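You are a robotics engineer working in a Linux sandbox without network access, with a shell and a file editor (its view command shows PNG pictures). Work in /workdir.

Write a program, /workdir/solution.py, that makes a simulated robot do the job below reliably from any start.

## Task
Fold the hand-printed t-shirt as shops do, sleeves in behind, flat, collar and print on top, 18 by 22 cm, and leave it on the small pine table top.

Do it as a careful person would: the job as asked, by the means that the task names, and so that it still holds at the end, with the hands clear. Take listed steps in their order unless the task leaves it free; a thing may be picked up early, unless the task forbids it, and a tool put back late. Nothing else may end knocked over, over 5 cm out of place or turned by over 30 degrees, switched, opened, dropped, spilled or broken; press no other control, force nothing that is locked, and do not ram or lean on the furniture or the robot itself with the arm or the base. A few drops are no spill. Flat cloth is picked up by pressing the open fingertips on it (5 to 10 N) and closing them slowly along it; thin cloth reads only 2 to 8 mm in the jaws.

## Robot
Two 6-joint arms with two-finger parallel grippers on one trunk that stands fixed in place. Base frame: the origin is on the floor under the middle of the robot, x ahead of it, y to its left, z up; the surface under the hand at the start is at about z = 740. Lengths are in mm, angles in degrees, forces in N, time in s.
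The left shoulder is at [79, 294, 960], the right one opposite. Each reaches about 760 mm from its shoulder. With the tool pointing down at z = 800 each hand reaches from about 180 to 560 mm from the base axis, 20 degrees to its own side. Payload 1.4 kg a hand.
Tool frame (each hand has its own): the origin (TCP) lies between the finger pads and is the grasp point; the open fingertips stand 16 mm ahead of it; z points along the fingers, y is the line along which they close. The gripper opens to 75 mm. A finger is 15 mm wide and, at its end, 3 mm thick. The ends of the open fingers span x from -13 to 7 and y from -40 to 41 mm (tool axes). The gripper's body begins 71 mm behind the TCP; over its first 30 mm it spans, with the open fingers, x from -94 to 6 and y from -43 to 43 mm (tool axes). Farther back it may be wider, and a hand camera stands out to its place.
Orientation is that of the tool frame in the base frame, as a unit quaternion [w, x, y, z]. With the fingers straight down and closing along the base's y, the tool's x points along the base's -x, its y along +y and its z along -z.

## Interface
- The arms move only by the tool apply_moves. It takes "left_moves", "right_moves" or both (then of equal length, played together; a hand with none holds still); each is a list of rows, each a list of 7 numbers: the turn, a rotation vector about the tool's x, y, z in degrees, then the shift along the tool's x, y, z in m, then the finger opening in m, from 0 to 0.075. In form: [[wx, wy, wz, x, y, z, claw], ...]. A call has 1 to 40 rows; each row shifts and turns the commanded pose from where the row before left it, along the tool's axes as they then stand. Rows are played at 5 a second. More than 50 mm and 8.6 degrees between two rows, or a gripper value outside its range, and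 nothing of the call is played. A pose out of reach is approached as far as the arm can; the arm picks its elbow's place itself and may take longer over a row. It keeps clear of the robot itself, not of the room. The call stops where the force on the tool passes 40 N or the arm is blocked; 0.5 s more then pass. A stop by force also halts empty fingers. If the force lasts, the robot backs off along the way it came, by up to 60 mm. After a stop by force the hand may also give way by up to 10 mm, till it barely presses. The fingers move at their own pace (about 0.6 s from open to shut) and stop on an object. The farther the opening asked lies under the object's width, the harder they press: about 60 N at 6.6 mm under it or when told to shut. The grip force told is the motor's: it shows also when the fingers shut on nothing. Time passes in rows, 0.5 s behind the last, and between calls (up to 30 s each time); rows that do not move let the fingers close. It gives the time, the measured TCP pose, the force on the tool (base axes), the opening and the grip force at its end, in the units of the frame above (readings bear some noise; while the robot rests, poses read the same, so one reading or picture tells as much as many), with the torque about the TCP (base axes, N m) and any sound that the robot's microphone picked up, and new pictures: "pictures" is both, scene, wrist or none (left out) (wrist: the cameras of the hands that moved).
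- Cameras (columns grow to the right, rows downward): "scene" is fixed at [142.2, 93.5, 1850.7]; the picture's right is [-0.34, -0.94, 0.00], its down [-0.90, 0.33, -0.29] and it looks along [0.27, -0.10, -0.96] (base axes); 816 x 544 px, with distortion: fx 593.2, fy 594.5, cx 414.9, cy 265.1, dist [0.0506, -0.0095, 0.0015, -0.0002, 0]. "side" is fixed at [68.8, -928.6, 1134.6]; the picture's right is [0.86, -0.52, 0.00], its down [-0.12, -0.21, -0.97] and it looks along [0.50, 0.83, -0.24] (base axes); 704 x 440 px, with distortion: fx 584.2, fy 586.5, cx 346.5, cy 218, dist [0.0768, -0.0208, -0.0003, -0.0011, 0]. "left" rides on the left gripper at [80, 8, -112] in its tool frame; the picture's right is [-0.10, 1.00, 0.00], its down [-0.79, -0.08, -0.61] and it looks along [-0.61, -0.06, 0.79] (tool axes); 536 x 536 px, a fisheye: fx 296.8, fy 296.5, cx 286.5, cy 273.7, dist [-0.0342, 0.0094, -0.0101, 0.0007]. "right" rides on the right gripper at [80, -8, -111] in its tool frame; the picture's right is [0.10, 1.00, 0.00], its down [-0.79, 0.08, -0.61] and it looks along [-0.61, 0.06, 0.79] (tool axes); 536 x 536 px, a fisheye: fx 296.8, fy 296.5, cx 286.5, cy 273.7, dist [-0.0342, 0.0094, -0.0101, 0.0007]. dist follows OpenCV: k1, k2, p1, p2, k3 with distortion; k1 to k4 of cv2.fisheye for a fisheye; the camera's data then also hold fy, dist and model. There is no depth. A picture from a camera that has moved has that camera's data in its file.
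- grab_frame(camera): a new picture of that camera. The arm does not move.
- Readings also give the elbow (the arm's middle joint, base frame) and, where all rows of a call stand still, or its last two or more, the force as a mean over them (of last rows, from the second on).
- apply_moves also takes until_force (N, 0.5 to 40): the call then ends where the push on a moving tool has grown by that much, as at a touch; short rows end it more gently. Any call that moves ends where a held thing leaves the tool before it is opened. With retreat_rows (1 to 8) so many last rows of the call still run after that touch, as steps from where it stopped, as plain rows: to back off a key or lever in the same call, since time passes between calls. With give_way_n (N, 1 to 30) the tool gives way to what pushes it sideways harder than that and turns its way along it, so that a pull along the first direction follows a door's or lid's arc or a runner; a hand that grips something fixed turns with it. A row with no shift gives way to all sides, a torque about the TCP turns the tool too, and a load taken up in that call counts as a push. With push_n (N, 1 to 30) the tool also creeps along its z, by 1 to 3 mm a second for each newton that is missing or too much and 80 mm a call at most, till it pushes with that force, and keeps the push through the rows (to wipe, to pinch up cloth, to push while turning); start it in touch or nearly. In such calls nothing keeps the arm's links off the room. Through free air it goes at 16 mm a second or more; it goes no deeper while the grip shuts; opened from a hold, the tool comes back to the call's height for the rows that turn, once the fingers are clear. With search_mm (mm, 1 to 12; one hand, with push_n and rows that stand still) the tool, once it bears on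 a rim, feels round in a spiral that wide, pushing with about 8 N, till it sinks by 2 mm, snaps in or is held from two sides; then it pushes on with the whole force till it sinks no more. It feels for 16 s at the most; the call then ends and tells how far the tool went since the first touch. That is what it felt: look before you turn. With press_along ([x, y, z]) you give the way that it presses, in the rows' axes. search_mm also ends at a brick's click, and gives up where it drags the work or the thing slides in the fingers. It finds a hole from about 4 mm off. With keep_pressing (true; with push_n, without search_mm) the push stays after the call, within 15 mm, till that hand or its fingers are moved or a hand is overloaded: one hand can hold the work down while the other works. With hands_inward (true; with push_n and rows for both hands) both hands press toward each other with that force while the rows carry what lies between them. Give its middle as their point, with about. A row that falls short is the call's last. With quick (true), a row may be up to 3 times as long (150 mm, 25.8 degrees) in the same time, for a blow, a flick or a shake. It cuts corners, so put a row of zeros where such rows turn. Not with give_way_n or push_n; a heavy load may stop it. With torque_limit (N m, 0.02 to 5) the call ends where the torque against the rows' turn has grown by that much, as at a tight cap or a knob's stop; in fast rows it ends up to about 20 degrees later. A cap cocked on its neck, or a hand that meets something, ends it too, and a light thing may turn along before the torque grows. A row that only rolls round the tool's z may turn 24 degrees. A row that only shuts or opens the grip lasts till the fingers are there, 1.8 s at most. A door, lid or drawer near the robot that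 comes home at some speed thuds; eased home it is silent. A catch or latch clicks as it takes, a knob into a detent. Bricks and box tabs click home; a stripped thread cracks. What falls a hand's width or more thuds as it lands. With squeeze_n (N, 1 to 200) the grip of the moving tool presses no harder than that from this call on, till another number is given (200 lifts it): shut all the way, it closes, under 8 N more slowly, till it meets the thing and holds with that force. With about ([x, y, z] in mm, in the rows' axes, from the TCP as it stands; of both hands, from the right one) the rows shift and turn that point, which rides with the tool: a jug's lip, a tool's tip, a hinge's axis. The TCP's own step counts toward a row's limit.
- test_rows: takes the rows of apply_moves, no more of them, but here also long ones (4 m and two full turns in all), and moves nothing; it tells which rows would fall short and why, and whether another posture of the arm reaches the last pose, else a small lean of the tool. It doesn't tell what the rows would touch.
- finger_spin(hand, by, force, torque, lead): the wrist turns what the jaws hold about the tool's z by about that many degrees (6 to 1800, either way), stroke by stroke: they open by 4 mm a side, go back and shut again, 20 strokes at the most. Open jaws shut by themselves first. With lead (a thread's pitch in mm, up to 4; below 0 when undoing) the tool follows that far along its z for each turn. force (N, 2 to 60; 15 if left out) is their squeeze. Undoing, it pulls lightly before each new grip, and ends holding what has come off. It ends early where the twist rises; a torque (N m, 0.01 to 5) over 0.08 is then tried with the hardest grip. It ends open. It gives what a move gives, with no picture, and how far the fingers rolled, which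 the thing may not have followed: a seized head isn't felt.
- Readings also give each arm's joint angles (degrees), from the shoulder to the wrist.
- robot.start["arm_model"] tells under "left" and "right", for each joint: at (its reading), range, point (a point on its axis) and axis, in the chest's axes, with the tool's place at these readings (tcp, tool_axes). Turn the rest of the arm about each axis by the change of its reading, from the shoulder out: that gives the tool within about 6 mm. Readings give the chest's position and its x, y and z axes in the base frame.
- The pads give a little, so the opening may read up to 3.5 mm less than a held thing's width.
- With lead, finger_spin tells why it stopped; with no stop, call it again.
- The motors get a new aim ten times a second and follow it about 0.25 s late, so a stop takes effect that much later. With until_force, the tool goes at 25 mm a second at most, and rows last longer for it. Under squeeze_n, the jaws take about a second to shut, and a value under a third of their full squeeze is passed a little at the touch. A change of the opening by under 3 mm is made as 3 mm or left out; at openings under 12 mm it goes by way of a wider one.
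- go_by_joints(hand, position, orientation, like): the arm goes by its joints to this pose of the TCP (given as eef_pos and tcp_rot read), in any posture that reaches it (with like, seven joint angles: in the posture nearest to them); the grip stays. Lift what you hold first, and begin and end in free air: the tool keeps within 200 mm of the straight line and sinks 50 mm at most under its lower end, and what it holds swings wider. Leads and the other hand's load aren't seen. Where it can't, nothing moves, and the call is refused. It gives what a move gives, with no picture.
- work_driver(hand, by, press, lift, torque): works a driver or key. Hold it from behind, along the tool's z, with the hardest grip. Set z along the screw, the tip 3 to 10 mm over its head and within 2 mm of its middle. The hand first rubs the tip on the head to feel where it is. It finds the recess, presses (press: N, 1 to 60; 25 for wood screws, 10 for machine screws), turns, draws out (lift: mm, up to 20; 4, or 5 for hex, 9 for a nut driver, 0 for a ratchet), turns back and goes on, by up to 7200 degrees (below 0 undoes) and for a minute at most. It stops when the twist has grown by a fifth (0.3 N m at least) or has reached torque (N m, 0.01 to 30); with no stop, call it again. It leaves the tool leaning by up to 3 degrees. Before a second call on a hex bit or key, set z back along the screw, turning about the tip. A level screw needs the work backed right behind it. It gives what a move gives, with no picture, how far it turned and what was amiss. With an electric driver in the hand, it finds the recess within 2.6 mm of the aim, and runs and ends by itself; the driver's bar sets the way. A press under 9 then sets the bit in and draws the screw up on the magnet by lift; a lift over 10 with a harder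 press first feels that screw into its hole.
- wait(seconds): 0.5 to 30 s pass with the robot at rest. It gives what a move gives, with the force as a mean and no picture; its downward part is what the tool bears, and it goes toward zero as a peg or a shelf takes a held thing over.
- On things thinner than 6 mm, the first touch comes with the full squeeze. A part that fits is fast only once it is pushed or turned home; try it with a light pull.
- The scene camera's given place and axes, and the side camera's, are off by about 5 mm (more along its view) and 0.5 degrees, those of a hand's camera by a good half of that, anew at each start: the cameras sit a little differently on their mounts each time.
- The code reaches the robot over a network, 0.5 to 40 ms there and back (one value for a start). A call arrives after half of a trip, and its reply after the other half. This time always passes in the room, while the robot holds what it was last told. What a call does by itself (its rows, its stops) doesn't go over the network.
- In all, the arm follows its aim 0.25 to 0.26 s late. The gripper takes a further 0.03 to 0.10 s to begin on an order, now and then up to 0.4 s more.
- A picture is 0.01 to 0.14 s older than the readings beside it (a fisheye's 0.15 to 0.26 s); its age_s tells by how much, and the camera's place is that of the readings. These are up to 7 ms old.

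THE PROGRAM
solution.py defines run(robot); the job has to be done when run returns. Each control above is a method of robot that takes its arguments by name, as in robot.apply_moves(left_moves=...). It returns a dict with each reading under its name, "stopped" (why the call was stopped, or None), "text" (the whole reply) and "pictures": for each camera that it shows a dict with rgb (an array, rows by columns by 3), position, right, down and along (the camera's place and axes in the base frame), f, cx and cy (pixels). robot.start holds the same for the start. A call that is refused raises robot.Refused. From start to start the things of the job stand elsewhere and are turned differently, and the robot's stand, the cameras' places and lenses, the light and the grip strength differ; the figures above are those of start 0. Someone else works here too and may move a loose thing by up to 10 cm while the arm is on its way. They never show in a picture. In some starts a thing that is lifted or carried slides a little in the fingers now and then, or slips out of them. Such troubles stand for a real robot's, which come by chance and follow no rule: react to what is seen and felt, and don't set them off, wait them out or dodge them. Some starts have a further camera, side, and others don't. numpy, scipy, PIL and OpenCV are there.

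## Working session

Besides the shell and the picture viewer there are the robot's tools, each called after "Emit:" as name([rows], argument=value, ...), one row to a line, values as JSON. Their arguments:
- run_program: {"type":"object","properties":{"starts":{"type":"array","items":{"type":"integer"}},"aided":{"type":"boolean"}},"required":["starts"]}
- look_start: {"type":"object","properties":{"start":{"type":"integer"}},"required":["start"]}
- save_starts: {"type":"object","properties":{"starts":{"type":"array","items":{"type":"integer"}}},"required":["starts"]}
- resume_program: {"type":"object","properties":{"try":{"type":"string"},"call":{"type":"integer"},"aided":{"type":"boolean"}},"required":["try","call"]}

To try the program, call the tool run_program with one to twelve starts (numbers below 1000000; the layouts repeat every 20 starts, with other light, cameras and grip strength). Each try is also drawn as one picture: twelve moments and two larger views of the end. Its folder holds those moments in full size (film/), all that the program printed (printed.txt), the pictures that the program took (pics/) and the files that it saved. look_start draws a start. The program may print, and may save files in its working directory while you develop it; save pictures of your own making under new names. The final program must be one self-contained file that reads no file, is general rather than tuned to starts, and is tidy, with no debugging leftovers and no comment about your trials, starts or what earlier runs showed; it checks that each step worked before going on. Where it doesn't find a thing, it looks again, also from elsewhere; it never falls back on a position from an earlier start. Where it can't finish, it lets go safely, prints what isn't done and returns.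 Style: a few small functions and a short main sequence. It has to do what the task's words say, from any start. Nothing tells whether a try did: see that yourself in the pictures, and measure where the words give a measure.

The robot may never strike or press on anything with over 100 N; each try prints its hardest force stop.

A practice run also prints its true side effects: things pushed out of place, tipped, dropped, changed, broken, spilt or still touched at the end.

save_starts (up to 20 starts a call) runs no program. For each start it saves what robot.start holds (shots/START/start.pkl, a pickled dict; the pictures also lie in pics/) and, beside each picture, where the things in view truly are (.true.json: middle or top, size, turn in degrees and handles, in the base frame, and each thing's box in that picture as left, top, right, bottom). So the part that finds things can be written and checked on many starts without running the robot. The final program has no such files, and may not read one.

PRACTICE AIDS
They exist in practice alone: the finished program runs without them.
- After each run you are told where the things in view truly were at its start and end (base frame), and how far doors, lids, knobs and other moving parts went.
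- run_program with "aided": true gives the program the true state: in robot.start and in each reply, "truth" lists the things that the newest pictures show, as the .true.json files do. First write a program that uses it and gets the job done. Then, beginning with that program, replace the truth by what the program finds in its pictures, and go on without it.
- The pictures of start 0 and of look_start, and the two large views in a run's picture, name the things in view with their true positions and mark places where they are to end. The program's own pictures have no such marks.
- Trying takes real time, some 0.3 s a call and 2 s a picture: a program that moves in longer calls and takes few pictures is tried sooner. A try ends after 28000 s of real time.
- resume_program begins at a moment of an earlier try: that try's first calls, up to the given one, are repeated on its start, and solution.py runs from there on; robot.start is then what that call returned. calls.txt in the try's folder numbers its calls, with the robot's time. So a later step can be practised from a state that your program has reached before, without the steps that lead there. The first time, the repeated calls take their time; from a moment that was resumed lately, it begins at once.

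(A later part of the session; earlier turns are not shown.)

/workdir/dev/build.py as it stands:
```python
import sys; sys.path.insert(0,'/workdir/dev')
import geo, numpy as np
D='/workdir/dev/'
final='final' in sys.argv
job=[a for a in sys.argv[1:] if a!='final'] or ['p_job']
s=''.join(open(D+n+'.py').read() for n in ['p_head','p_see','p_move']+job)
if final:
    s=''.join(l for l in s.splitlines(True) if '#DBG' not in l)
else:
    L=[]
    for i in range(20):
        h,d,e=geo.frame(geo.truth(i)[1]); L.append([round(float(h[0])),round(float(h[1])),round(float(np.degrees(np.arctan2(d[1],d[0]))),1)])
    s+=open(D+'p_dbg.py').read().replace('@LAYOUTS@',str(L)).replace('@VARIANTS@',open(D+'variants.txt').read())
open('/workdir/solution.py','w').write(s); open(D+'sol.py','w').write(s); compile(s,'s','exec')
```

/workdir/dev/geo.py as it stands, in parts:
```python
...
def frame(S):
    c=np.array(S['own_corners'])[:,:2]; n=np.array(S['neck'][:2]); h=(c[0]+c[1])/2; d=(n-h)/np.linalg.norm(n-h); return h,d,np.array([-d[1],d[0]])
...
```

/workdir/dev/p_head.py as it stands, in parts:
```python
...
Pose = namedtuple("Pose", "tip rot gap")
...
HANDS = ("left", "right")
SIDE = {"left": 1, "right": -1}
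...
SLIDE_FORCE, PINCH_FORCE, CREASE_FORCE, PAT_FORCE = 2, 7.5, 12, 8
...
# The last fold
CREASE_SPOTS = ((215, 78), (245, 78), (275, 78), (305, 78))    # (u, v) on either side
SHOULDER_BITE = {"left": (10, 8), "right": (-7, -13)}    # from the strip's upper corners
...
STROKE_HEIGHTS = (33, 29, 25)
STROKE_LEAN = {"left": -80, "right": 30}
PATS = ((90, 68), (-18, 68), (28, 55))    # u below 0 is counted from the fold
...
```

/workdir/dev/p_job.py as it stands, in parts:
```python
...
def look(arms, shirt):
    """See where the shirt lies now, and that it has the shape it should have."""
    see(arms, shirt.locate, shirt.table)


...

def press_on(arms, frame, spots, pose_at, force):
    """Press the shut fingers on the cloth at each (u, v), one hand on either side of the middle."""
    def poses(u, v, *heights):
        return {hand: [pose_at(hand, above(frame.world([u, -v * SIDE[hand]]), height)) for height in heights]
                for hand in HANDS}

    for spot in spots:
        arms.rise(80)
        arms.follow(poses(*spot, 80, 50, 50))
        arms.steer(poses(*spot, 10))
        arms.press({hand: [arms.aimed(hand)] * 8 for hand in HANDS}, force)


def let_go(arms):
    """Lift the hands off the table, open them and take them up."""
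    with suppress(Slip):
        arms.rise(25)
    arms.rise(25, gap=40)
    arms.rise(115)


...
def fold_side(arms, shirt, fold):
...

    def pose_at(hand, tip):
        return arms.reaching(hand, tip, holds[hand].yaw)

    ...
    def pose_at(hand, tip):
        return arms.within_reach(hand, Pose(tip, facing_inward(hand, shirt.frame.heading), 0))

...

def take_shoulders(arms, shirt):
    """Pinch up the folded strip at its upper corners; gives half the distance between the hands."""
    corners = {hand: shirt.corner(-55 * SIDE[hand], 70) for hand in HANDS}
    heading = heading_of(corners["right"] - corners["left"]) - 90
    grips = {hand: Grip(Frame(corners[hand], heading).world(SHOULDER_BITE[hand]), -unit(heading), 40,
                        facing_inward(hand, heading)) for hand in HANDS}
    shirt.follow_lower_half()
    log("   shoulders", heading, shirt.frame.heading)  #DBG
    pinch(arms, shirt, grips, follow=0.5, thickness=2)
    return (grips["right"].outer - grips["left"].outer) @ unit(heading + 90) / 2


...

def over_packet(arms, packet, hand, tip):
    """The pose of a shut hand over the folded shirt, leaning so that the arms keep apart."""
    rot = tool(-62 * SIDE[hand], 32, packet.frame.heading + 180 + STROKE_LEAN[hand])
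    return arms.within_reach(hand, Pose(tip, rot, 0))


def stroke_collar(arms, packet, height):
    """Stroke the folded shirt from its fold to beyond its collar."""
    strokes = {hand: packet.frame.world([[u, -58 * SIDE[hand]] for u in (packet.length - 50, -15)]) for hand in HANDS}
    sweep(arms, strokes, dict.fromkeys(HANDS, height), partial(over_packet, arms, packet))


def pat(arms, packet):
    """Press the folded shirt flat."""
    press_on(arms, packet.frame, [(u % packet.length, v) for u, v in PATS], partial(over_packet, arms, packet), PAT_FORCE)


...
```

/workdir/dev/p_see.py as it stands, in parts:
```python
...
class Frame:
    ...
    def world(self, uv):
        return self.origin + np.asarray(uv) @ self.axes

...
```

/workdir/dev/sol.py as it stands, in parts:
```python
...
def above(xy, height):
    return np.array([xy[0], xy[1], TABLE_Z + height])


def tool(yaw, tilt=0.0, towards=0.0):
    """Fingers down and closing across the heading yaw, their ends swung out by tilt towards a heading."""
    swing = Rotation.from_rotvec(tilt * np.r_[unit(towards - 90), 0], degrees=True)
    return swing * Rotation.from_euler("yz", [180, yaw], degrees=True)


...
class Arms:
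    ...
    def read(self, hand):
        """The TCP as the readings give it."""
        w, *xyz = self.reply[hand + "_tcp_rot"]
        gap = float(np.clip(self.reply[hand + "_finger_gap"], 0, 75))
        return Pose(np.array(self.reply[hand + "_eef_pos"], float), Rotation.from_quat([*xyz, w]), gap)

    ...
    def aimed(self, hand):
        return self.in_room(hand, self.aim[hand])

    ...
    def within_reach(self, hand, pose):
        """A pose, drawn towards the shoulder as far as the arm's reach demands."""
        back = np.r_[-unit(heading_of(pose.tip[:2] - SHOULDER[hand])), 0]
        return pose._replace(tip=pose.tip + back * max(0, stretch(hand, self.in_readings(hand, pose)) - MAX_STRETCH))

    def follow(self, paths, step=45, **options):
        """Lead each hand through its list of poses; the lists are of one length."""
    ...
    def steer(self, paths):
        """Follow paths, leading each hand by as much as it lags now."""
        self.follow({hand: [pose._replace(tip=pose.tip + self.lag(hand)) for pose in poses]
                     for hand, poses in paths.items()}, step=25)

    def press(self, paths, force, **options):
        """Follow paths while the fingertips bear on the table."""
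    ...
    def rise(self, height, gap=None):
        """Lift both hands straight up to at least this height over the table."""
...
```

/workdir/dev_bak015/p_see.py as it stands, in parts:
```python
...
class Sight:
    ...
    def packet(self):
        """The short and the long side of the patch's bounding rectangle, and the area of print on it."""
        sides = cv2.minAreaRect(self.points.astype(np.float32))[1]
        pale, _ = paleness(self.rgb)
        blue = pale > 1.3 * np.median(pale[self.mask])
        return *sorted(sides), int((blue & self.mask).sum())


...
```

```bash
cd /workdir && cp -r dev dev_bak062 && python3 - <<'E'
import re
p='dev/p_job.py'; s=open(p).read()
old=s[s.index('def press_on('):s.index('def let_go(')]
new='''def leaning_apart(arms, frame, hand, tip):
    """The pose of a shut hand over the narrow, folded shirt, leaning so that the arms keep apart."""
    return arms.within_reach(hand, Pose(tip, tool(-62 * SIDE[hand], 32, frame.heading + 180 + LEAN[hand]), 0))


def press_on(arms, frame, spots, force):
    """Press the shut fingers on the cloth at each (u, v), one hand on either side of the middle."""
    def poses(u, v, *heights):
        return {hand: [leaning_apart(arms, frame, hand, above(frame.world([u, -v * SIDE[hand]]), height))
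                       for height in heights] for hand in HANDS}

    for spot in spots:
        arms.rise(80)
        arms.follow(poses(*spot, 80, 50, 50))
        arms.steer(poses(*spot, 10))
        arms.press({hand: [arms.aimed(hand)] * 8 for hand in HANDS}, force)


'''
s=s.replace(old,new)
old=s[s.index('    def pose_at(hand, tip):\n        return arms.within_reach(hand, Pose(tip, facing_inward'):s.index('def take_shoulders(')]
s=s.replace(old,'''    press_on(arms, shirt.frame, CREASE_SPOTS, CREASE_FORCE)
    look(arms, shirt)


''')
old=s[s.index('def over_packet('):s.index('def stroke_collar(')]
s=s.replace(old,'')
s=s.replace('partial(over_packet, arms, packet))\n\n\ndef pat','partial(leaning_apart, arms, packet.frame))\n\n\ndef pat')
s=s.replace('for u, v in PATS], partial(over_packet, arms, packet), PAT_FORCE)','for u, v in PATS], PAT_FORCE)')
open(p,'w').write(s)
p='dev/p_head.py'; s=open(p).read()
s=s.replace('STROKE_LEAN =','LEAN =').replace('((215, 78), (245, 78), (275, 78), (305, 78))','((215, 76), (245, 76), (275, 76), (305, 76))')
open(p,'w').write(s)
E
grep -n "over_packet\|STROKE_LEAN" dev/p_*.py; python3 dev/build.py; python3 dev/names.py; cat dev/p_dbg.py; cat dev/dig.sh
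```

```text
undefined {}
unused ['__init__', '_', 'run']
shirt set()
arms set()
packet set()
sight set()
self set()
frame set()
fold {'dip', 'allowance', 'bite', 'sweep_height', 'side'}
place {'spots', 'lean', 'swerve', 'middle', 'back'}


import time as _time
np.set_printoptions(precision=1, suppress=True, linewidth=220)
_T0 = _time.time()
_N = [0]
def log(*a):
    with open("log.txt", "a") as f:
        print(*[round(x, 1) if isinstance(x, float) else x for x in a], file=f)
def log_call(arms, paths, options):
    r = arms.reply; _N[0] += 1
    log("[%d] t=%.1f real=%.0f %s stop=%s" % (_N[0], r["time"], _time.time() - _T0, {k: v for k, v in options.items() if k != 'press_along'}, r["stopped"]))
    if 'short' in r['text']: log('   TEXT', [l for l in r['text'].splitlines() if 'short' in l])
    for h in paths:
        a, c = arms.actual(h), arms.aimed(h)
        log("     ", h[0], "tip", a.tip, "off", a.tip - c.tip, np.degrees((a.rot * c.rot.inv()).as_rotvec()), "F", r[h + "_wrist_force"], "gap", r[h + "_finger_gap"])
def snap(arms, *cams):
    for c in cams:
        try: r = arms.robot.grab_frame(camera=c)
        except Exception: continue
        for t in r.get("truth") or []:
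            if "shirt" in t["name"] and c == "scene": log("   truth", {k: v for k, v in t.items() if k not in ("name", "box")})
LAYOUTS = @LAYOUTS@
def layout(shirt):
    d = [np.linalg.norm(shirt.frame.origin - l[:2]) + 4 * abs(shirt.frame.heading - l[2]) for l in LAYOUTS]
    return int(np.argmin(d))

def log_look(shirt, sight, best):
    import copy
    shirt = copy.copy(shirt); shirt.sight, shirt.frame = sight, Frame(best.x[:2], best.x[2]); stray = np.percentile(np.abs(best.fun), 95)
    us = (20, 120, 220, 320, 400)
    try: e = [round(shirt.edge(u, -1) + (shirt.edge(u, 1) if 1 in shirt.folded_sides else 0)) for u in us] if shirt.folded_sides else ""
    except Exception: e = "?"
    save_view(shirt.sight, shirt, "%d_%d" % (len(shirt.folded_sides), round(abs(shirt.frame.heading + 70) / 20)) if shirt.frame.heading > -130 else "turned")
    log("look", shirt.frame.origin, shirt.frame.heading, "stray", stray, e)
def vary(shirt):
    k = layout(shirt); log("layout", k, VARIANTS.get(k)); globals().update(VARIANTS.get(k, {}))
VARIANTS = @VARIANTS@

def save_view(sight, shirt, tag):
    F = shirt.frame if tag != "end" else Frame.placing([225, 0], sight.points.mean(axis=0), shirt.frame.heading + 180)
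    uv = np.moveaxis(np.mgrid[480:-30:-1, 290:-290:-1], 0, -1)
    p = (F.world(uv) - GRID_ORIGIN).astype(np.float32)
    cv2.imwrite("view_%s.png" % tag, cv2.remap(sight.rgb[..., ::-1].copy(), p[..., 1], p[..., 0], cv2.INTER_LINEAR))

FORCED = []
#!/bin/bash
# usage: dig.sh RUN [starts] : one line per start
cd /workdir; r=$1; shift
for d in $(if [ $# -gt 0 ]; then for s in $@; do echo runs/${r}_start$s; done; else ls -d runs/${r}_* | sort -t t -k3 -n; fi); do
echo -n "${d##*start}: "
grep -E "^look|GAPS|MISHAP|TROUBLE|CRASH|PACKET|TEXT|refused|crease|truth|park failed" $d/log.txt | sed -E "s/look \[[^]]*\] [-0-9.]+ stray/L/; s/.*top_z': ([0-9]+).*/z\1/; s/ +GAPS /G/; s/ +crease.*//; s/MISHAP the hands did not.*/NOTOUCH/; s/TROUBLE the shirt does not.*/STRAY/; s/ +TEXT.*/short/; s/, / /g; s/\.[0-9]? +([^ ])/ \1/g" | tr -s ' ' | tr '\n' ' ' | cut -c1-600; echo
done
```

Emit:
run_program(starts=[59,38,46,48,54,50,45,57,41,42,43,44], aided=true)

```text
start 59: the program ran to its end; ended at 322 s after 282 calls; force stops 0; side effects: none; picture: runs/063_start59/film.png
truly, at the start (base frame, mm): small pine table top top [420.0, -139.0, 740.0], turned -90.0 degrees; hand-printed t-shirt middle [440.0, -186.0, 742.0], its own corners (two of the hem, then the upper outer ends) [[171.0, -282.0, 742.0], [263.0, 38.0, 742.0], [620.0, 25.0, 743.0], [481.0, -460.0, 743.0]], the middle of its top edge [635.0, -242.0, 742.0], 100% lying open
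truly, at the end (base frame, mm): small pine table top top [420.0, -139.0, 740.0], turned -90.0 degrees; hand-printed t-shirt middle [456.0, 8.0, 747.0], its own corners (two of the hem, then the upper outer ends) [[670.0, 90.0, 757.0], [680.0, 18.0, 754.0], [344.0, 37.0, 755.0], [377.0, -60.0, 747.0]], the middle of its top edge [262.0, -36.0, 742.0], 51% lying open; red boat layer middle [245.0, -650.0, 791.0], turned -90.0 degrees; green dune layer middle [288.0, -649.0, 791.0], turned -90.0 degrees; yellow sky layer middle [329.0, -650.0, 791.0], turned -90.0 degrees; blue wave layer middle [371.0, -650.0, 791.0], turned -90.0 degrees
Trying again: stopped in row 9 (right hand): the arm was blocked (arm near the robot's body); the commanded pose is now the measured one.
Trying again: stopped in row 9 (right hand): the arm was blocked (arm near the robot's body); the commanded pose is now the measured one.
Trying again: stopped in row 9 (right hand): the arm was blocked (arm near the robot's body); the commanded pose is now the measured one.
Trying again: stopped in row 9 (right hand): the arm was blocked (arm near the robot's body); the commanded pose is now the measured one.
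Trying again: stopped in row 9 (right hand): the arm was blocked (arm near the robot's body); the commanded pose is now the measured one.
Not done: a fold failed time after time.

start 38: the program ran to its end; ended at 283 s after 227 calls; force stops 0; side effects: none; picture: runs/063_start38/film.png
truly, at the start (base frame, mm): small pine table top top [470.0, -39.0, 740.0], turned -90.0 degrees; hand-printed t-shirt middle [475.0, -94.0, 742.0], its own corners (two of the hem, then the upper outer ends) [[250.0, -269.0, 742.0], [237.0, 63.0, 742.0], [580.0, 163.0, 743.0], [600.0, -341.0, 743.0]], the middle of its top edge [678.0, -86.0, 742.0], 100% lying open
truly, at the end (base frame, mm): small pine table top top [470.0, -39.0, 740.0], turned -90.0 degrees; hand-printed t-shirt middle [417.0, -32.0, 754.0], its own corners (two of the hem, then the upper outer ends) [[506.0, 44.0, 756.0], [514.0, -4.0, 756.0], [448.0, -29.0, 748.0], [439.0, -78.0, 764.0]], the middle of its top edge [502.0, 2.0, 753.0], 25% lying open; red boat layer middle [295.0, -550.0, 791.0], turned -90.0 degrees; green dune layer middle [338.0, -549.0, 791.0], turned -90.0 degrees; yellow sky layer middle [379.0, -550.0, 791.0], turned -90.0 degrees; blue wave layer middle [421.0, -550.0, 791.0], turned -90.0 degrees; layer stand middle [400.0, -550.0, 751.0], turned -90.0 degrees; white window layer middle [461.0, -549.0, 791.0], turned -90.0 degrees; purple cliff layer middle [505.0, -549.0, 791.0], turned -90.0 degrees; tunnel card plinth middle [375.0, -739.0, 750.0], turned -90.0 degrees
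Trying again: a hand did not catch the cloth.
The folded shirt measures 184 by 216 mm.

start 46: the program ran to its end; ended at 260 s after 204 calls; force stops 0; side effects: none; picture: runs/063_start46/film.png
truly, at the start (base frame, mm): small pine table top top [520.0, -39.0, 740.0], turned -90.0 degrees; hand-printed t-shirt middle [518.0, -67.0, 742.0], its own corners (two of the hem, then the upper outer ends) [[262.0, -192.0, 742.0], [318.0, 137.0, 742.0], [674.0, 162.0, 743.0], [588.0, -335.0, 743.0]], the middle of its top edge [718.0, -101.0, 742.0], 100% lying open
truly, at the end (base frame, mm): small pine table top top [520.0, -39.0, 740.0], turned -90.0 degrees; hand-printed t-shirt middle [432.0, -17.0, 753.0], its own corners (two of the hem, then the upper outer ends) [[526.0, 53.0, 758.0], [541.0, 3.0, 755.0], [432.0, 33.0, 753.0], [460.0, -67.0, 759.0]], the middle of its top edge [519.0, 17.0, 746.0], 27% lying open; red boat layer middle [345.0, -549.0, 791.0], turned -90.0 degrees; green dune layer middle [389.0, -549.0, 791.0], turned -90.0 degrees; yellow sky layer middle [429.0, -549.0, 791.0], turned -90.0 degrees; blue wave layer middle [471.0, -549.0, 791.0], turned -90.0 degrees; layer stand middle [450.0, -549.0, 751.0], turned -90.0 degrees; white window layer middle [511.0, -549.0, 791.0], turned -90.0 degrees; tunnel card plinth middle [425.0, -739.0, 750.0], turned -90.0 degrees; purple cliff layer middle [555.0, -549.0, 791.0], turned -90.0 degrees
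The folded shirt measures 185 by 217 mm.

start 48: the program ran to its end; ended at 266 s after 205 calls; force stops 0; side effects: none; picture: runs/063_start48/film.png
truly, at the start (base frame, mm): small pine table top top [570.0, -139.0, 740.0], turned -90.0 degrees; hand-printed t-shirt middle [557.0, -194.0, 742.0], its own corners (two of the hem, then the upper outer ends) [[336.0, -375.0, 742.0], [316.0, -42.0, 742.0], [656.0, 65.0, 743.0], [687.0, -439.0, 743.0]], the middle of its top edge [760.0, -182.0, 742.0], 100% lying open
truly, at the end (base frame, mm): small pine table top top [570.0, -139.0, 740.0], turned -90.0 degrees; hand-printed t-shirt middle [440.0, -38.0, 752.0], its own corners (two of the hem, then the upper outer ends) [[508.0, 52.0, 753.0], [526.0, 12.0, 754.0], [459.0, 5.0, 745.0], [478.0, -82.0, 754.0]], the middle of its top edge [522.0, 20.0, 751.0], 26% lying open; red boat layer middle [395.0, -649.0, 791.0], turned -90.0 degrees; green dune layer middle [439.0, -649.0, 791.0], turned -90.0 degrees; yellow sky layer middle [479.0, -649.0, 791.0], turned -90.0 degrees; blue wave layer middle [521.0, -649.0, 791.0], turned -90.0 degrees; layer stand middle [500.0, -649.0, 751.0], turned -90.0 degrees; white window layer middle [561.0, -649.0, 791.0], turned -90.0 degrees
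The folded shirt measures 185 by 218 mm.

start 54: the program ran to its end; ended at 263 s after 204 calls; force stops 0; side effects: none; picture: runs/063_start54/film.png
truly, at the start (base frame, mm): small pine table top top [470.0, -39.0, 740.0], turned -90.0 degrees; hand-printed t-shirt middle [475.0, -9.0, 742.0], its own corners (two of the hem, then the upper outer ends) [[295.0, -231.0, 742.0], [208.0, 91.0, 742.0], [519.0, 264.0, 743.0], [652.0, -223.0, 743.0]], the middle of its top edge [671.0, 44.0, 742.0], 100% lying open
truly, at the end (base frame, mm): small pine table top top [470.0, -39.0, 740.0], turned -90.0 degrees; hand-printed t-shirt middle [434.0, -37.0, 753.0], its own corners (two of the hem, then the upper outer ends) [[507.0, 48.0, 751.0], [531.0, -4.0, 751.0], [467.0, -19.0, 744.0], [472.0, -82.0, 754.0]], the middle of its top edge [515.0, 5.0, 746.0], 26% lying open; red boat layer middle [295.0, -549.0, 791.0], turned -90.0 degrees; green dune layer middle [339.0, -549.0, 791.0], turned -90.0 degrees; yellow sky layer middle [379.0, -549.0, 791.0], turned -90.0 degrees; blue wave layer middle [421.0, -549.0, 791.0], turned -90.0 degrees; layer stand middle [400.0, -549.0, 751.0], turned -90.0 degrees; white window layer middle [461.0, -549.0, 791.0], turned -90.0 degrees; purple cliff layer middle [505.0, -549.0, 791.0], turned -90.0 degrees; tunnel card plinth middle [375.0, -739.0, 750.0], turned -90.0 degrees
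The folded shirt measures 188 by 218 mm.

start 50: the program ran to its end; ended at 264 s after 205 calls; force stops 0; side effects: none; picture: runs/063_start50/film.png
truly, at the start (base frame, mm): small pine table top top [470.0, -89.0, 740.0], turned -90.0 degrees; hand-printed t-shirt middle [493.0, -71.0, 742.0], its own corners (two of the hem, then the upper outer ends) [[270.0, -248.0, 742.0], [254.0, 85.0, 742.0], [596.0, 187.0, 743.0], [620.0, -317.0, 743.0]], the middle of its top edge [696.0, -61.0, 742.0], 100% lying open
truly, at the end (base frame, mm): small pine table top top [470.0, -89.0, 740.0], turned -90.0 degrees; hand-printed t-shirt middle [434.0, -27.0, 754.0], its own corners (two of the hem, then the upper outer ends) [[519.0, 50.0, 757.0], [523.0, 5.0, 754.0], [493.0, -31.0, 749.0], [463.0, -82.0, 758.0]], the middle of its top edge [516.0, 24.0, 750.0], 25% lying open; red boat layer middle [295.0, -600.0, 791.0], turned -90.0 degrees; green dune layer middle [338.0, -599.0, 791.0], turned -90.0 degrees; yellow sky layer middle [379.0, -600.0, 791.0], turned -90.0 degrees; blue wave layer middle [421.0, -600.0, 791.0], turned -90.0 degrees; layer stand middle [400.0, -600.0, 751.0], turned -90.0 degrees; white window layer middle [461.0, -599.0, 791.0], turned -90.0 degrees; purple cliff layer middle [505.0, -599.0, 791.0], turned -90.0 degrees; tunnel card plinth middle [375.0, -789.0, 750.0], turned -90.0 degrees
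The folded shirt measures 183 by 218 mm.

start 45: the program ran to its end; ended at 266 s after 207 calls; force stops 0; side effects: none; picture: runs/063_start45/film.png
truly, at the start (base frame, mm): small pine table top top [470.0, -39.0, 740.0], turned -90.0 degrees; hand-printed t-shirt middle [474.0, -1.0, 742.0], its own corners (two of the hem, then the upper outer ends) [[281.0, -211.0, 742.0], [213.0, 115.0, 742.0], [534.0, 269.0, 743.0], [638.0, -224.0, 743.0]], the middle of its top edge [673.0, 41.0, 742.0], 100% lying open
truly, at the end (base frame, mm): small pine table top top [470.0, -39.0, 740.0], turned -90.0 degrees; hand-printed t-shirt middle [446.0, 0.0, 753.0], its own corners (two of the hem, then the upper outer ends) [[532.0, 63.0, 751.0], [539.0, 22.0, 750.0], [470.0, 36.0, 746.0], [468.0, -44.0, 760.0]], the middle of its top edge [548.0, 32.0, 749.0], 25% lying open; red boat layer middle [295.0, -549.0, 791.0], turned -90.0 degrees; green dune layer middle [339.0, -549.0, 791.0], turned -90.0 degrees; yellow sky layer middle [379.0, -549.0, 791.0], turned -90.0 degrees; blue wave layer middle [421.0, -549.0, 791.0], turned -90.0 degrees; layer stand middle [400.0, -549.0, 751.0], turned -90.0 degrees; white window layer middle [461.0, -549.0, 791.0], turned -90.0 degrees; tunnel card plinth middle [375.0, -739.0, 750.0], turned -90.0 degrees; purple cliff layer middle [505.0, -549.0, 791.0], turned -90.0 degrees
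The folded shirt measures 183 by 223 mm.

start 57: the program ran to its end; ended at 261 s after 205 calls; force stops 0; side effects: none; picture: runs/063_start57/film.png
truly, at the start (base frame, mm): small pine table top top [520.0, -89.0, 740.0], turned -90.0 degrees; hand-printed t-shirt middle [515.0, -79.0, 742.0], its own corners (two of the hem, then the upper outer ends) [[336.0, -301.0, 742.0], [247.0, 20.0, 742.0], [559.0, 194.0, 743.0], [693.0, -292.0, 743.0]], the middle of its top edge [710.0, -25.0, 742.0], 100% lying open
truly, at the end (base frame, mm): small pine table top top [520.0, -89.0, 740.0], turned -90.0 degrees; hand-printed t-shirt middle [445.0, -18.0, 755.0], its own corners (two of the hem, then the upper outer ends) [[528.0, 56.0, 755.0], [528.0, 14.0, 763.0], [491.0, -34.0, 749.0], [476.0, -66.0, 757.0]], the middle of its top edge [536.0, 26.0, 756.0], 25% lying open; red boat layer middle [345.0, -600.0, 791.0], turned -90.0 degrees; green dune layer middle [388.0, -599.0, 791.0], turned -90.0 degrees; yellow sky layer middle [429.0, -600.0, 791.0], turned -90.0 degrees; blue wave layer middle [471.0, -600.0, 791.0], turned -90.0 degrees; layer stand middle [450.0, -600.0, 751.0], turned -90.0 degrees; white window layer middle [511.0, -599.0, 791.0], turned -90.0 degrees; purple cliff layer middle [555.0, -599.0, 791.0], turned -90.0 degrees; tunnel card plinth middle [425.0, -789.0, 750.0], turned -90.0 degrees
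The folded shirt measures 180 by 220 mm.

start 41: the program ran to its end; ended at 257 s after 200 calls; force stops 0; side effects: none; picture: runs/063_start41/film.png
truly, at the start (base frame, mm): small pine table top top [470.0, -139.0, 740.0], turned -90.0 degrees; hand-printed t-shirt middle [438.0, -157.0, 742.0], its own corners (two of the hem, then the upper outer ends) [[210.0, -327.0, 742.0], [204.0, 6.0, 742.0], [549.0, 97.0, 742.0], [557.0, -407.0, 742.0]], the middle of its top edge [641.0, -153.0, 742.0], 100% lying open
truly, at the end (base frame, mm): small pine table top top [470.0, -139.0, 740.0], turned -90.0 degrees; hand-printed t-shirt middle [435.0, -6.0, 753.0], its own corners (two of the hem, then the upper outer ends) [[529.0, 54.0, 755.0], [532.0, 12.0, 751.0], [485.0, -9.0, 748.0], [456.0, -60.0, 755.0]], the middle of its top edge [531.0, 25.0, 752.0], 25% lying open; red boat layer middle [295.0, -650.0, 791.0], turned -90.0 degrees; green dune layer middle [338.0, -649.0, 791.0], turned -90.0 degrees; yellow sky layer middle [379.0, -650.0, 791.0], turned -90.0 degrees; blue wave layer middle [421.0, -650.0, 791.0], turned -90.0 degrees; layer stand middle [400.0, -650.0, 751.0], turned -90.0 degrees; white window layer middle [461.0, -649.0, 791.0], turned -90.0 degrees; purple cliff layer middle [505.0, -649.0, 791.0], turned -90.0 degrees; tunnel card plinth middle [375.0, -839.0, 750.0], turned -90.0 degrees
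The folded shirt measures 182 by 217 mm.

start 42: the program ran to its end; ended at 266 s after 207 calls; force stops 0; side effects: none; picture: runs/063_start42/film.png
truly, at the start (base frame, mm): small pine table top top [570.0, -189.0, 740.0], turned -90.0 degrees; hand-printed t-shirt middle [563.0, -212.0, 742.0], its own corners (two of the hem, then the upper outer ends) [[349.0, -401.0, 742.0], [316.0, -69.0, 742.0], [653.0, 50.0, 743.0], [702.0, -452.0, 743.0]], the middle of its top edge [765.0, -193.0, 742.0], 100% lying open
truly, at the end (base frame, mm): small pine table top top [570.0, -189.0, 740.0], turned -90.0 degrees; hand-printed t-shirt middle [446.0, -29.0, 753.0], its own corners (two of the hem, then the upper outer ends) [[517.0, 50.0, 754.0], [523.0, 2.0, 757.0], [473.0, 21.0, 753.0], [489.0, -71.0, 759.0]], the middle of its top edge [517.0, 8.0, 745.0], 25% lying open; red boat layer middle [395.0, -700.0, 791.0], turned -90.0 degrees; green dune layer middle [438.0, -699.0, 791.0], turned -90.0 degrees; yellow sky layer middle [479.0, -700.0, 791.0], turned -90.0 degrees; blue wave layer middle [521.0, -700.0, 791.0], turned -90.0 degrees; layer stand middle [500.0, -700.0, 751.0], turned -90.0 degrees; white window layer middle [561.0, -699.0, 791.0], turned -90.0 degrees
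The folded shirt measures 182 by 219 mm.

start 43: the program ran to its end; ended at 272 s after 209 calls; force stops 0; side effects: none; picture: runs/063_start43/film.png
truly, at the start (base frame, mm): small pine table top top [470.0, -39.0, 740.0], turned -90.0 degrees; hand-printed t-shirt middle [440.0, -80.0, 742.0], its own corners (two of the hem, then the upper outer ends) [[228.0, -271.0, 742.0], [192.0, 60.0, 742.0], [526.0, 183.0, 743.0], [582.0, -318.0, 743.0]], the middle of its top edge [642.0, -58.0, 742.0], 100% lying open
truly, at the end (base frame, mm): small pine table top top [470.0, -39.0, 740.0], turned -90.0 degrees; hand-printed t-shirt middle [445.0, -18.0, 754.0], its own corners (two of the hem, then the upper outer ends) [[536.0, 41.0, 754.0], [541.0, -1.0, 758.0], [463.0, 41.0, 750.0], [465.0, -66.0, 759.0]], the middle of its top edge [544.0, 16.0, 758.0], 25% lying open; red boat layer middle [295.0, -549.0, 791.0], turned -90.0 degrees; green dune layer middle [339.0, -549.0, 791.0], turned -90.0 degrees; yellow sky layer middle [379.0, -549.0, 791.0], turned -90.0 degrees; blue wave layer middle [421.0, -549.0, 791.0], turned -90.0 degrees; layer stand middle [400.0, -549.0, 751.0], turned -90.0 degrees; white window layer middle [461.0, -549.0, 791.0], turned -90.0 degrees; purple cliff layer middle [505.0, -549.0, 791.0], turned -90.0 degrees; tunnel card plinth middle [375.0, -739.0, 750.0], turned -90.0 degrees
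The folded shirt measures 186 by 225 mm.

start 44: the program ran to its end; ended at 268 s after 205 calls; force stops 0; side effects: none; picture: runs/063_start44/film.png
truly, at the start (base frame, mm): small pine table top top [520.0, -89.0, 740.0], turned -90.0 degrees; hand-printed t-shirt middle [511.0, -146.0, 742.0], its own corners (two of the hem, then the upper outer ends) [[304.0, -342.0, 742.0], [259.0, -12.0, 742.0], [591.0, 119.0, 743.0], [658.0, -381.0, 742.0]], the middle of its top edge [712.0, -119.0, 742.0], 100% lying open
truly, at the end (base frame, mm): small pine table top top [520.0, -89.0, 740.0], turned -90.0 degrees; hand-printed t-shirt middle [442.0, -5.0, 753.0], its own corners (two of the hem, then the upper outer ends) [[523.0, 60.0, 755.0], [545.0, 20.0, 756.0], [465.0, 38.0, 750.0], [478.0, -53.0, 754.0]], the middle of its top edge [537.0, 28.0, 755.0], 26% lying open; red boat layer middle [345.0, -600.0, 791.0], turned -90.0 degrees; green dune layer middle [388.0, -599.0, 791.0], turned -90.0 degrees; yellow sky layer middle [429.0, -600.0, 791.0], turned -90.0 degrees; blue wave layer middle [471.0, -600.0, 791.0], turned -90.0 degrees; layer stand middle [450.0, -600.0, 751.0], turned -90.0 degrees; white window layer middle [511.0, -599.0, 791.0], turned -90.0 degrees; purple cliff layer middle [555.0, -599.0, 791.0], turned -90.0 degrees; tunnel card plinth middle [425.0, -789.0, 750.0], turned -90.0 degrees
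The folded shirt measures 185 by 218 mm.
```

```bash
cd /workdir && bash dev/dig.sh 063 && python3 dev/t8.py 063
```

```text
38: L 4.5  G[3 2.0]  L 5 [93 89 86 85 84] L 5 [93 87 85 85 85] G[2 0.0] MISHAP a hand did not catch the cloth L 6 [89 87 87 85 84] G[3 3.4]  L 4 [174 173 172 170 165] short L 12 [178 172 173 170 160] L 13 [179 174 171 170 165] G[3 4.6] PACKET 180 220 115.9 z810 PACKET 180 219 118.0 z792 PACKET 184 215 121.4 z780 

41: L 7.2  G[4 2.0]  L 4 [91 91 86 85 84] L 3 [94 89 86 85 85] G[3 2.3]  L 3 [174 174 173 172 167] short L 5 [176 174 174 171 167] L 18 [178 178 166 171 166] G[4 3.5] PACKET 181 217 128.0 z815 PACKET 182 219 132.2 z778 PACKET 181 217 133.4 z776 

42: L 4.5  G[4 2.0]  L 6 [91 90 89 86 85] L 2 [97 90 87 85 86] G[3 1.7]  L 3 [173 175 176 172 169] short L 14 [178 178 176 172 165] L 25 [106 179 176 174 171] G[4 4.1] PACKET 183 216 132.4 z802 PACKET 183 217 134.3 z786 PACKET 182 218 135.4 z782 

43: L 4.3  G[2 2.0]  L 3 [83 84 81 81 81] L 3 [84 84 82 82 82] G[4 2.0]  L 3 [174 177 173 171 167] L 14 [174 175 174 172 162] L 24 [176 177 169 175 160] G[4 4.4] PACKET 181 224 133.7 z779 PACKET 182 223 133.6 z778 PACKET 186 225 135.3 z776 

44: L 12.0  G[3 1.9]  L 5 [82 89 88 87 87] L 4 [87 87 86 87 88] G[4 1.9]  L 4 [171 175 174 172 166] L 13 [176 178 175 172 162] L 21 [175 180 170 171 163] G[4 3.6] PACKET 180 217 128.4 z784 PACKET 180 217 128.3 z784 PACKET 185 217 127.8 z782 

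45: L 3.9  G[4 3.0]  L 3 [93 93 91 88 87] L 3 [95 91 89 88 89] G[2 1.6]  L 4 [179 177 174 170 166] short L 8 [178 176 174 172 165] L 22 [180 179 168 171 167] G[3 4.8] PACKET 183 224 134.0 z784 PACKET 183 223 133.9 z784 PACKET 183 223 136.8 z781 

46: L 4.5  G[3 1.9]  L 3 [84 89 87 85 83] L 2 [86 87 86 85 85] G[3 2.2]  L 3 [175 181 180 177 172] short L 10 [177 180 179 176 166] L 22 [178 183 179 175 163] G[3 4.0] PACKET 185 220 129.1 z781 PACKET 185 220 129.6 z776 PACKET 185 217 130.3 z773 

48: L 5.2  G[4 2.3]  L 4 [93 91 89 89 90] L 2 [95 91 88 88 88] G[3 2.1]  L 5 [174 177 177 173 167] short L 16 [177 178 176 172 159] L 21 [175 180 178 172 167] G[3 4.9] PACKET 184 219 104.5 z810 PACKET 184 218 129.4 z778 PACKET 184 218 129.6 z771 

50: L 3.5  G[4 2.5]  L 7 [95 91 86 83 81] L 6 [95 89 86 83 82] G[2 2.2]  L 4 [174 175 173 170 167] short L 11 [176 172 174 170 164] L 15 [179 177 170 166 168] G[3 2.5] PACKET 181 222 124.6 z795 PACKET 182 221 130.4 z782 PACKET 183 218 131.4 z779 

54: L 4.1  G[4 2.0]  L 5 [91 93 91 88 87] L 3 [91 90 88 87 88] G[2 1.6]  L 4 [181 183 180 176 170] short L 14 [181 182 179 174 166] L 13 [182 186 172 172 170] G[3 4.4] PACKET 186 218 136.7 z789 PACKET 187 219 140.4 z781 PACKET 187 218 137.3 z777 

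57: L 5.8  G[3 2.1]  L 4 [97 97 95 93 92] L 5 [100 95 92 92 93] G[2 1.6]  L 4 [176 172 172 169 165] short L 13 [171 174 172 169 161] L 22 [172 176 173 167 164] G[4 2.1] PACKET 180 223 103.5 z818 PACKET 179 222 123.7 z784 PACKET 179 219 124.0 z783 

59: L 4.0  G[3 2.0]  L 4 [88 91 85 86 85] L 5 [91 88 87 86 86] G[2 2.3]  L 15 [186 180 177 174 169] L 8 [183 182 188 180 170] short short short short short short short short L 9 [183 182 188 180 170] short MISHAP stopped in row 9 (right hand): the arm was blocked (arm near the robot's body); the commanded pose is now the measured one L 8 [183 182 189 180 170] short short short short short short short short L 8 [183 182 188 180 170] short MISHAP stopped in row 9 (right hand): the arm was blocked (arm near the robot's body); the commanded pose is now the measured one L 8 [183 182 188 180 170] short 

063_start38 184 x 216 p121; 063_start41 182 x 217 p133; 063_start42 182 x 219 p135; 063_start43 186 x 226 p136; 063_start44 186 x 216 p128; 063_start45 183 x 223 p137; 063_start46 185 x 217 p130; 063_start48 185 x 218 p130; 063_start50 183 x 218 p131; 063_start54 187 x 218 p137; 063_start57 180 x 220 p124; 
```

View /workdir/dev/a.png

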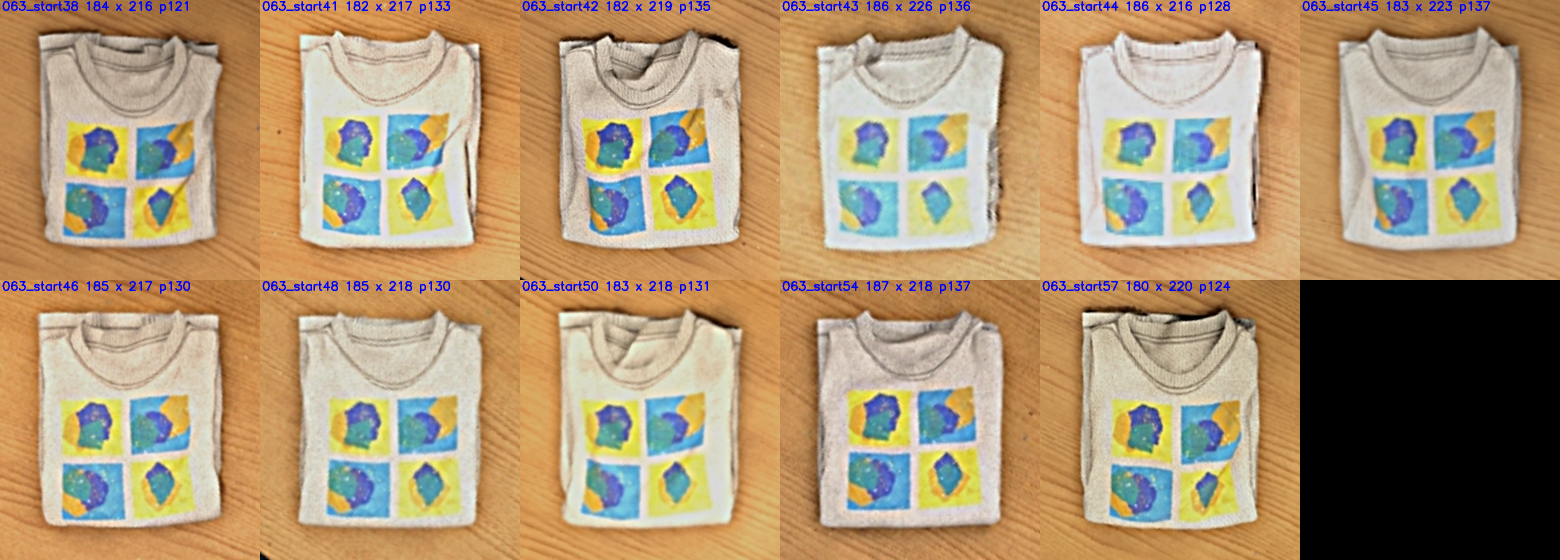

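```bash
cd /workdir && grep -n "MISHAP\|slide\|^look" runs/063_start59/log.txt | cut -c1-200 | head -20; n=$(grep -n "MISHAP" runs/063_start59/log.txt | head -1 | cut -d: -f1); sed -n "$((n-75)),$((n+6))p" runs/063_start59/log.txt | cut -c1-260
```

```text
5:slide [np.float64(465.0), np.float64(-130.0)] -70
45:look [375.4  78. ] -68.9 stray 4.0 
132:look [363.1  76.5] -68.2 stray 4.9 [88, 91, 85, 86, 85]
133:slide [322, -115] -91
170:look [326.  106.9] -91.3 stray 5.9 [91, 88, 87, 86, 86]
260:look [337.9 116.9] -91.5 stray 15.5 [186, 180, 177, 174, 169]
261:slide [np.float64(474.82671987568233), 25] -170
313:look [682.   72.2] -167.2 stray 8.5 [183, 182, 188, 180, 170]
373:look [681.7  72.4] -167.1 stray 9.0 [183, 182, 188, 180, 170]
379:MISHAP stopped in row 9 (right hand): the arm was blocked (arm near the robot's body); the commanded pose is now the measured one
392:look [681.7  72.3] -167.2 stray 8.6 [183, 182, 189, 180, 170]
452:look [681.9  72.4] -167.1 stray 8.7 [183, 182, 188, 180, 170]
458:MISHAP stopped in row 9 (right hand): the arm was blocked (arm near the robot's body); the commanded pose is now the measured one
471:look [681.9  72.5] -167.1 stray 8.7 [183, 182, 188, 180, 170]
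531:look [681.7  72.6] -167.1 stray 8.9 [183, 183, 189, 180, 170]
537:MISHAP stopped in row 9 (right hand): the arm was blocked (arm near the robot's body); the commanded pose is now the measured one
550:look [682.   72.3] -167.2 stray 8.2 [183, 183, 188, 180, 170]
610:look [681.9  72.4] -167.2 stray 8.6 [183, 182, 189, 180, 170]
616:MISHAP stopped in row 9 (right hand): the arm was blocked (arm near the robot's body); the commanded pose is now the measured one
629:look [681.9  72.6] -167.1 stray 8.5 [183, 182, 188, 180, 170]
[95] t=155.9 real=1690 {'push_n': 2} stop=None
      l tip [583.1 -23.3 748.1] off [ 3.6 -8.9  3.3] [-1.3 -1.5 -0.4] F [-3.1, 2.2, 3.3] gap 0.0
      r tip [298.3  56.1 753.7] off [ 5.9 -1.9  7.4] [ 0.  -1.  -0.2] F [-0.2, -2.2, 2.6] gap 0.0
[96] t=157.2 real=1708 {'push_n': 2} stop=None
      l tip [583.4 -23.3 748.2] off [ 10.5 -10.7   3.4] [-1.6 -2.8 -0.7] F [0.0, -0.5, 3.4] gap 0.0
      r tip [290.8  41.  753.1] off [12.2 13.7  2.4] [ 2.9 -2.  -0.1] F [0.5, 1.8, 2.5] gap 0.0
[97] t=158.7 real=1720 {} stop=None
      l tip [570.   -9.3 834.1] off [  3.3   3.7 -20.9] [ 0.  -0.   0.3] F [-0.3, -0.1, -0.5] gap 0.0
      r tip [284.8  29.4 834.1] off [ -6.  -11.6 -20.9] [-2.9  1.6 -0.1] F [-0.3, -0.8, -0.8] gap 0.0
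look [682.   72.2] -167.2 stray 8.5 [183, 182, 188, 180, 170]
[98] t=164.2 real=1729 {} stop=None
      l tip [203.4 542.4 975.5] off [-0.4  0.2 -0.1] [-0.2  0.3 -0.5] F [0.7, 0.2, 1.7] gap 0.0
      r tip [  -4.2 -560.3  979.6] off [-1.1 -0.1 -0.1] [0.2 0.1 0.2] F [1.2, -0.5, 0.3] gap 0.0
[99] t=166.2 real=1732 {} stop=None
   TEXT ["right hand out of reach, approached as far as the arm can: row 7 (row 7: the arm would meet the robot's body; short by 33.0 mm and 7.0 degrees)"]
      l tip [294.9 389.3 923.7] off [-160.5  290.7  133.7] [ 5.5 22.8 72.8] F [1.5, 1.3, 0.2] gap 0.0
      r tip [ 152.9 -412.1  932.1] off [-336.3 -362.6  142.1] [  17.1   21.3 -105. ] F [1.1, -0.2, 0.2] gap 0.0
[100] t=167.0 real=1734 {} stop=None
   TEXT ["right hand out of reach, approached as far as the arm can: row 1 (row 1: the arm would meet the robot's body; short by 24.0 mm and 5.0 degrees)"]
      l tip [303.2 376.8 915.6] off [-152.3  278.2  165.6] [ 5.2 21.3 69.6] F [-0.4, 0.6, 0.2] gap 0.0
      r tip [ 152.9 -412.   932.1] off [-336.3 -362.5  182.1] [  17.1   21.3 -105. ] F [-0.3, -1.0, 1.1] gap 0.0
[101] t=169.1 real=1736 {'push_n': 12} stop=None
      l tip [304.9 369.8 877.5] off [  1.6  -7.  -38.1] [ 0.1 -0.5 -0.4] F [1.0, 1.1, 0.3] gap 0.0
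      r tip [ 152.8 -411.   925.9] off [-0.1  1.  -6.1] [-0.1  0.4  0. ] F [2.9, -6.0, 13.0] gap 0.0
[102] t=169.8 real=1737 {} stop=None
      l tip [299.9 368.3 887.7] off [-4.9 -1.4 10.2] [-0.5  0.7 -0.4] F [-0.3, 1.3, -1.1] gap 0.0
      r tip [ 150.2 -407.8  929.6] off [-2.6  3.2  3.7] [ 0.7  0.7 -0.1] F [-0.4, 1.2, -1.2] gap 0.0
[103] t=170.6 real=1738 {} stop=None
   TEXT ["right hand out of reach, approached as far as the arm can: row 1 (row 1: the arm would meet the robot's body; short by 31.0 mm and 7.0 degrees)"]
      l tip [312.4 352.  887. ] off [-113.8  260.    97. ] [ 4.9 19.9 64.6] F [1.2, 1.0, 0.7] gap 0.0
      r tip [ 150.6 -407.7  929.6] off [-309.4 -351.5  139.6] [  16.9   22.5 -105.1] F [-0.3, 0.2, -1.7] gap 0.0
[104] t=171.4 real=1740 {} stop=None
   TEXT ["right hand out of reach, approached as far as the arm can: row 1 (row 1: the arm would meet the robot's body; short by 26.0 mm and 5.0 degrees)"]
      l tip [319.1 341.2 883. ] off [-107.1  249.2  133. ] [ 4.7 18.4 61.6] F [-0.2, 0.4, 0.0] gap 0.0
      r tip [ 150.5 -407.8  929.6] off [-309.5 -351.6  179.6] [  16.9   22.5 -105.1] F [-0.4, -0.9, -1.1] gap 0.0
[105] t=173.5 real=1743 {'push_n': 12} stop=None
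      l tip [321.2 333.4 844.2] off [  2.1  -7.8 -38.8] [-0.4 -0.4 -0.6] F [-0.8, -0.9, -0.1] gap 0.0
      r tip [ 153.7 -410.1  926.6] off [ 3.2 -2.3 -3. ] [-1.  -0.4  0.6] F [3.2, -6.9, 12.9] gap 0.0
[106] t=174.2 real=1745 {} stop=None
      l tip [316.2 332.9 853.2] off [-5.  -0.5  9.1] [-0.6  1.  -0.5] F [-0.4, -0.2, -1.0] gap 0.0
      r tip [ 153.7 -410.6  933.1] off [-0.1 -0.4  6.4] [-0.3 -0.1  0.6] F [0.7, 0.7, -2.6] gap 0.0
[107] t=174.9 real=1746 {} stop=None
   TEXT ["right hand out of reach, approached as far as the arm can: row 1 (row 1: the arm would meet the robot's body; short by 19.0 mm and 5.0 degrees)"]
      l tip [321.8 317.4 854.4] off [-75.2 232.1  64.4] [ 4.5 18.4 57.1] F [1.0, 0.4, 0.0] gap 0.0
      r tip [ 162.8 -406.1  934.5] off [-267.9 -343.3  144.5] [  16.3   20.7 -102.1] F [-0.6, -0.7, 0.2] gap 0.0
[108] t=175.7 real=1748 {} stop=None
   TEXT ["right hand out of reach, approached as far as the arm can: row 1 (row 1: the arm would meet the robot's body; short by 25.0 mm and 6.0 degrees)"]
      l tip [332.7 303.9 854.3] off [-64.3 218.5 104.3] [ 3.9 15.7 54. ] F [1.2, 0.5, 1.9] gap 0.0
      r tip [ 162.  -405.5  933.5] off [-268.7 -342.7  183.5] [  16.3   20.9 -102.1] F [-0.5, -0.3, 0.8] gap 0.0
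[109] t=177.8 real=1750 {'push_n': 12} stop=None
      l tip [332.5 295.6 815. ] off [ -0.2  -8.2 -39.3] [-0.3  0.2 -0.6] F [-0.3, -0.3, 1.2] gap 0.0
      r tip [ 163.5 -404.6  928.9] off [ 1.5  0.9 -4.6] [-0.5  0.2  0.4] F [2.6, -5.4, 12.5] gap 0.0
[110] t=178.5 real=1751 {} stop=None
      l tip [326.1 295.4 830.1] off [-6.5 -0.2 10.1] [-0.5  1.6 -0.5] F [-0.1, 1.1, -1.4] gap 0.0
      r tip [ 162.9 -403.2  933.1] off [-0.5  1.4  4.2] [0.3 0.4 0.3] F [-0.5, 0.4, -0.5] gap 0.0
[111] t=179.2 real=1752 {} stop=None
   TEXT ["right hand out of reach, approached as far as the arm can: row 1 (row 1: the arm would meet the robot's body; short by 22.0 mm and 6.0 degrees)"]
      l tip [330.5 281.9 831.4] off [-37.3 203.2  41.4] [ 4.  16.  50.1] F [1.0, 1.0, -0.2] gap 0.0
      r tip [ 168.1 -399.6  934.2] off [-233.4 -330.1  144.2] [  16.1   20.9 -100.4] F [-0.1, -1.0, 0.1] gap 0.0
[112] t=180.1 real=1754 {} stop=None
   TEXT ["right hand out of reach, approached as far as the arm can: row 1 (row 1: the arm would meet the robot's body; short by 24.0 mm and 6.0 degrees)"]
      l tip [337.1 271.7 831.7] off [-30.6 193.   81.7] [ 3.4 14.2 47.6] F [-1.1, 0.5, 0.0] gap 0.0
      r tip [ 168.1 -399.6  934.2] off [-233.4 -330.1  184.2] [  16.1   20.9 -100.4] F [-0.2, -0.7, 0.3] gap 0.0
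[113] t=182.2 real=1757 {'push_n': 12} stop=None
      l tip [337.8 262.4 793.1] off [  0.6  -9.3 -38.6] [-0.4 -0.4 -0.5] F [0.7, 1.0, 0.7] gap 0.0
      r tip [ 169.1 -399.4  931.3] off [ 1.   0.2 -2.8] [-0.6 -0.1  0.3] F [2.8, -6.1, 12.6] gap 0.0
[114] t=183.6 real=1758 {} stop=None
      l tip [332.3 264.1 865.2] off [-5.5  1.6 10.2] [-0.3  1.  -0.4] F [0.0, 0.0, -1.2] gap 0.0
      r tip [ 168.5 -400.3  937.2] off [-0.6 -0.8  5.8] [-0.1  0.  -0.2] F [0.2, 0.5, -1.7] gap 0.0
look [681.7  72.4] -167.1 stray 9.0 [183, 182, 188, 180, 170]
   shoulders -173.8 -167.1
[115] t=188.9 real=1768 {} stop=stopped in row 9 (right hand): the arm was blocked (arm near the robot's body); the commanded pose is now the measured one
   TEXT ['right hand out of reach, approached as far as the arm can: row 9 (row 9: joint 4 at its end (1 is at the shoulder); short by 5.0 mm and 1.0 degrees)']
      l tip [226.  388.7 933.4] off [-39.3 335.6  93.4] [ 5.8 14.7 92.8] F [-0.9, -0.1, -1.5] gap 40.2
      r tip [  88.  -412.6  939.2] off [-209.3 -326.7   99.2] [ -0.5 -17.1 115.3] F [1.0, -0.1, -0.2] gap 40.2
MISHAP stopped in row 9 (right hand): the arm was blocked (arm near the robot's body); the commanded pose is now the measured one
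[116] t=189.7 real=1773 {} stop=None
      l tip [226.  388.7 933.4] off [0. 0. 0.] [-0. -0. -0.] F [-1.7, -0.6, 0.3] gap 40.2
      r tip [  88.  -412.7  939.2] off [ 0.  -0.1  0. ] [-0. -0.  0.] F [0.8, 0.5, 0.3] gap 40.2
[117] t=190.4 real=1774 {} stop=None
      l tip [226.  388.7 933.4] off [0. 0. 0.] [-0. -0. -0.] F [-0.5, 0.3, 0.1] gap 40.2
      r tip [  88.1 -413.2  938.9] off [ 0.1 -0.6 -0.3] [-0.2 -0.1 -0.1] F [1.0, 0.3, -0.5] gap 40.2
```

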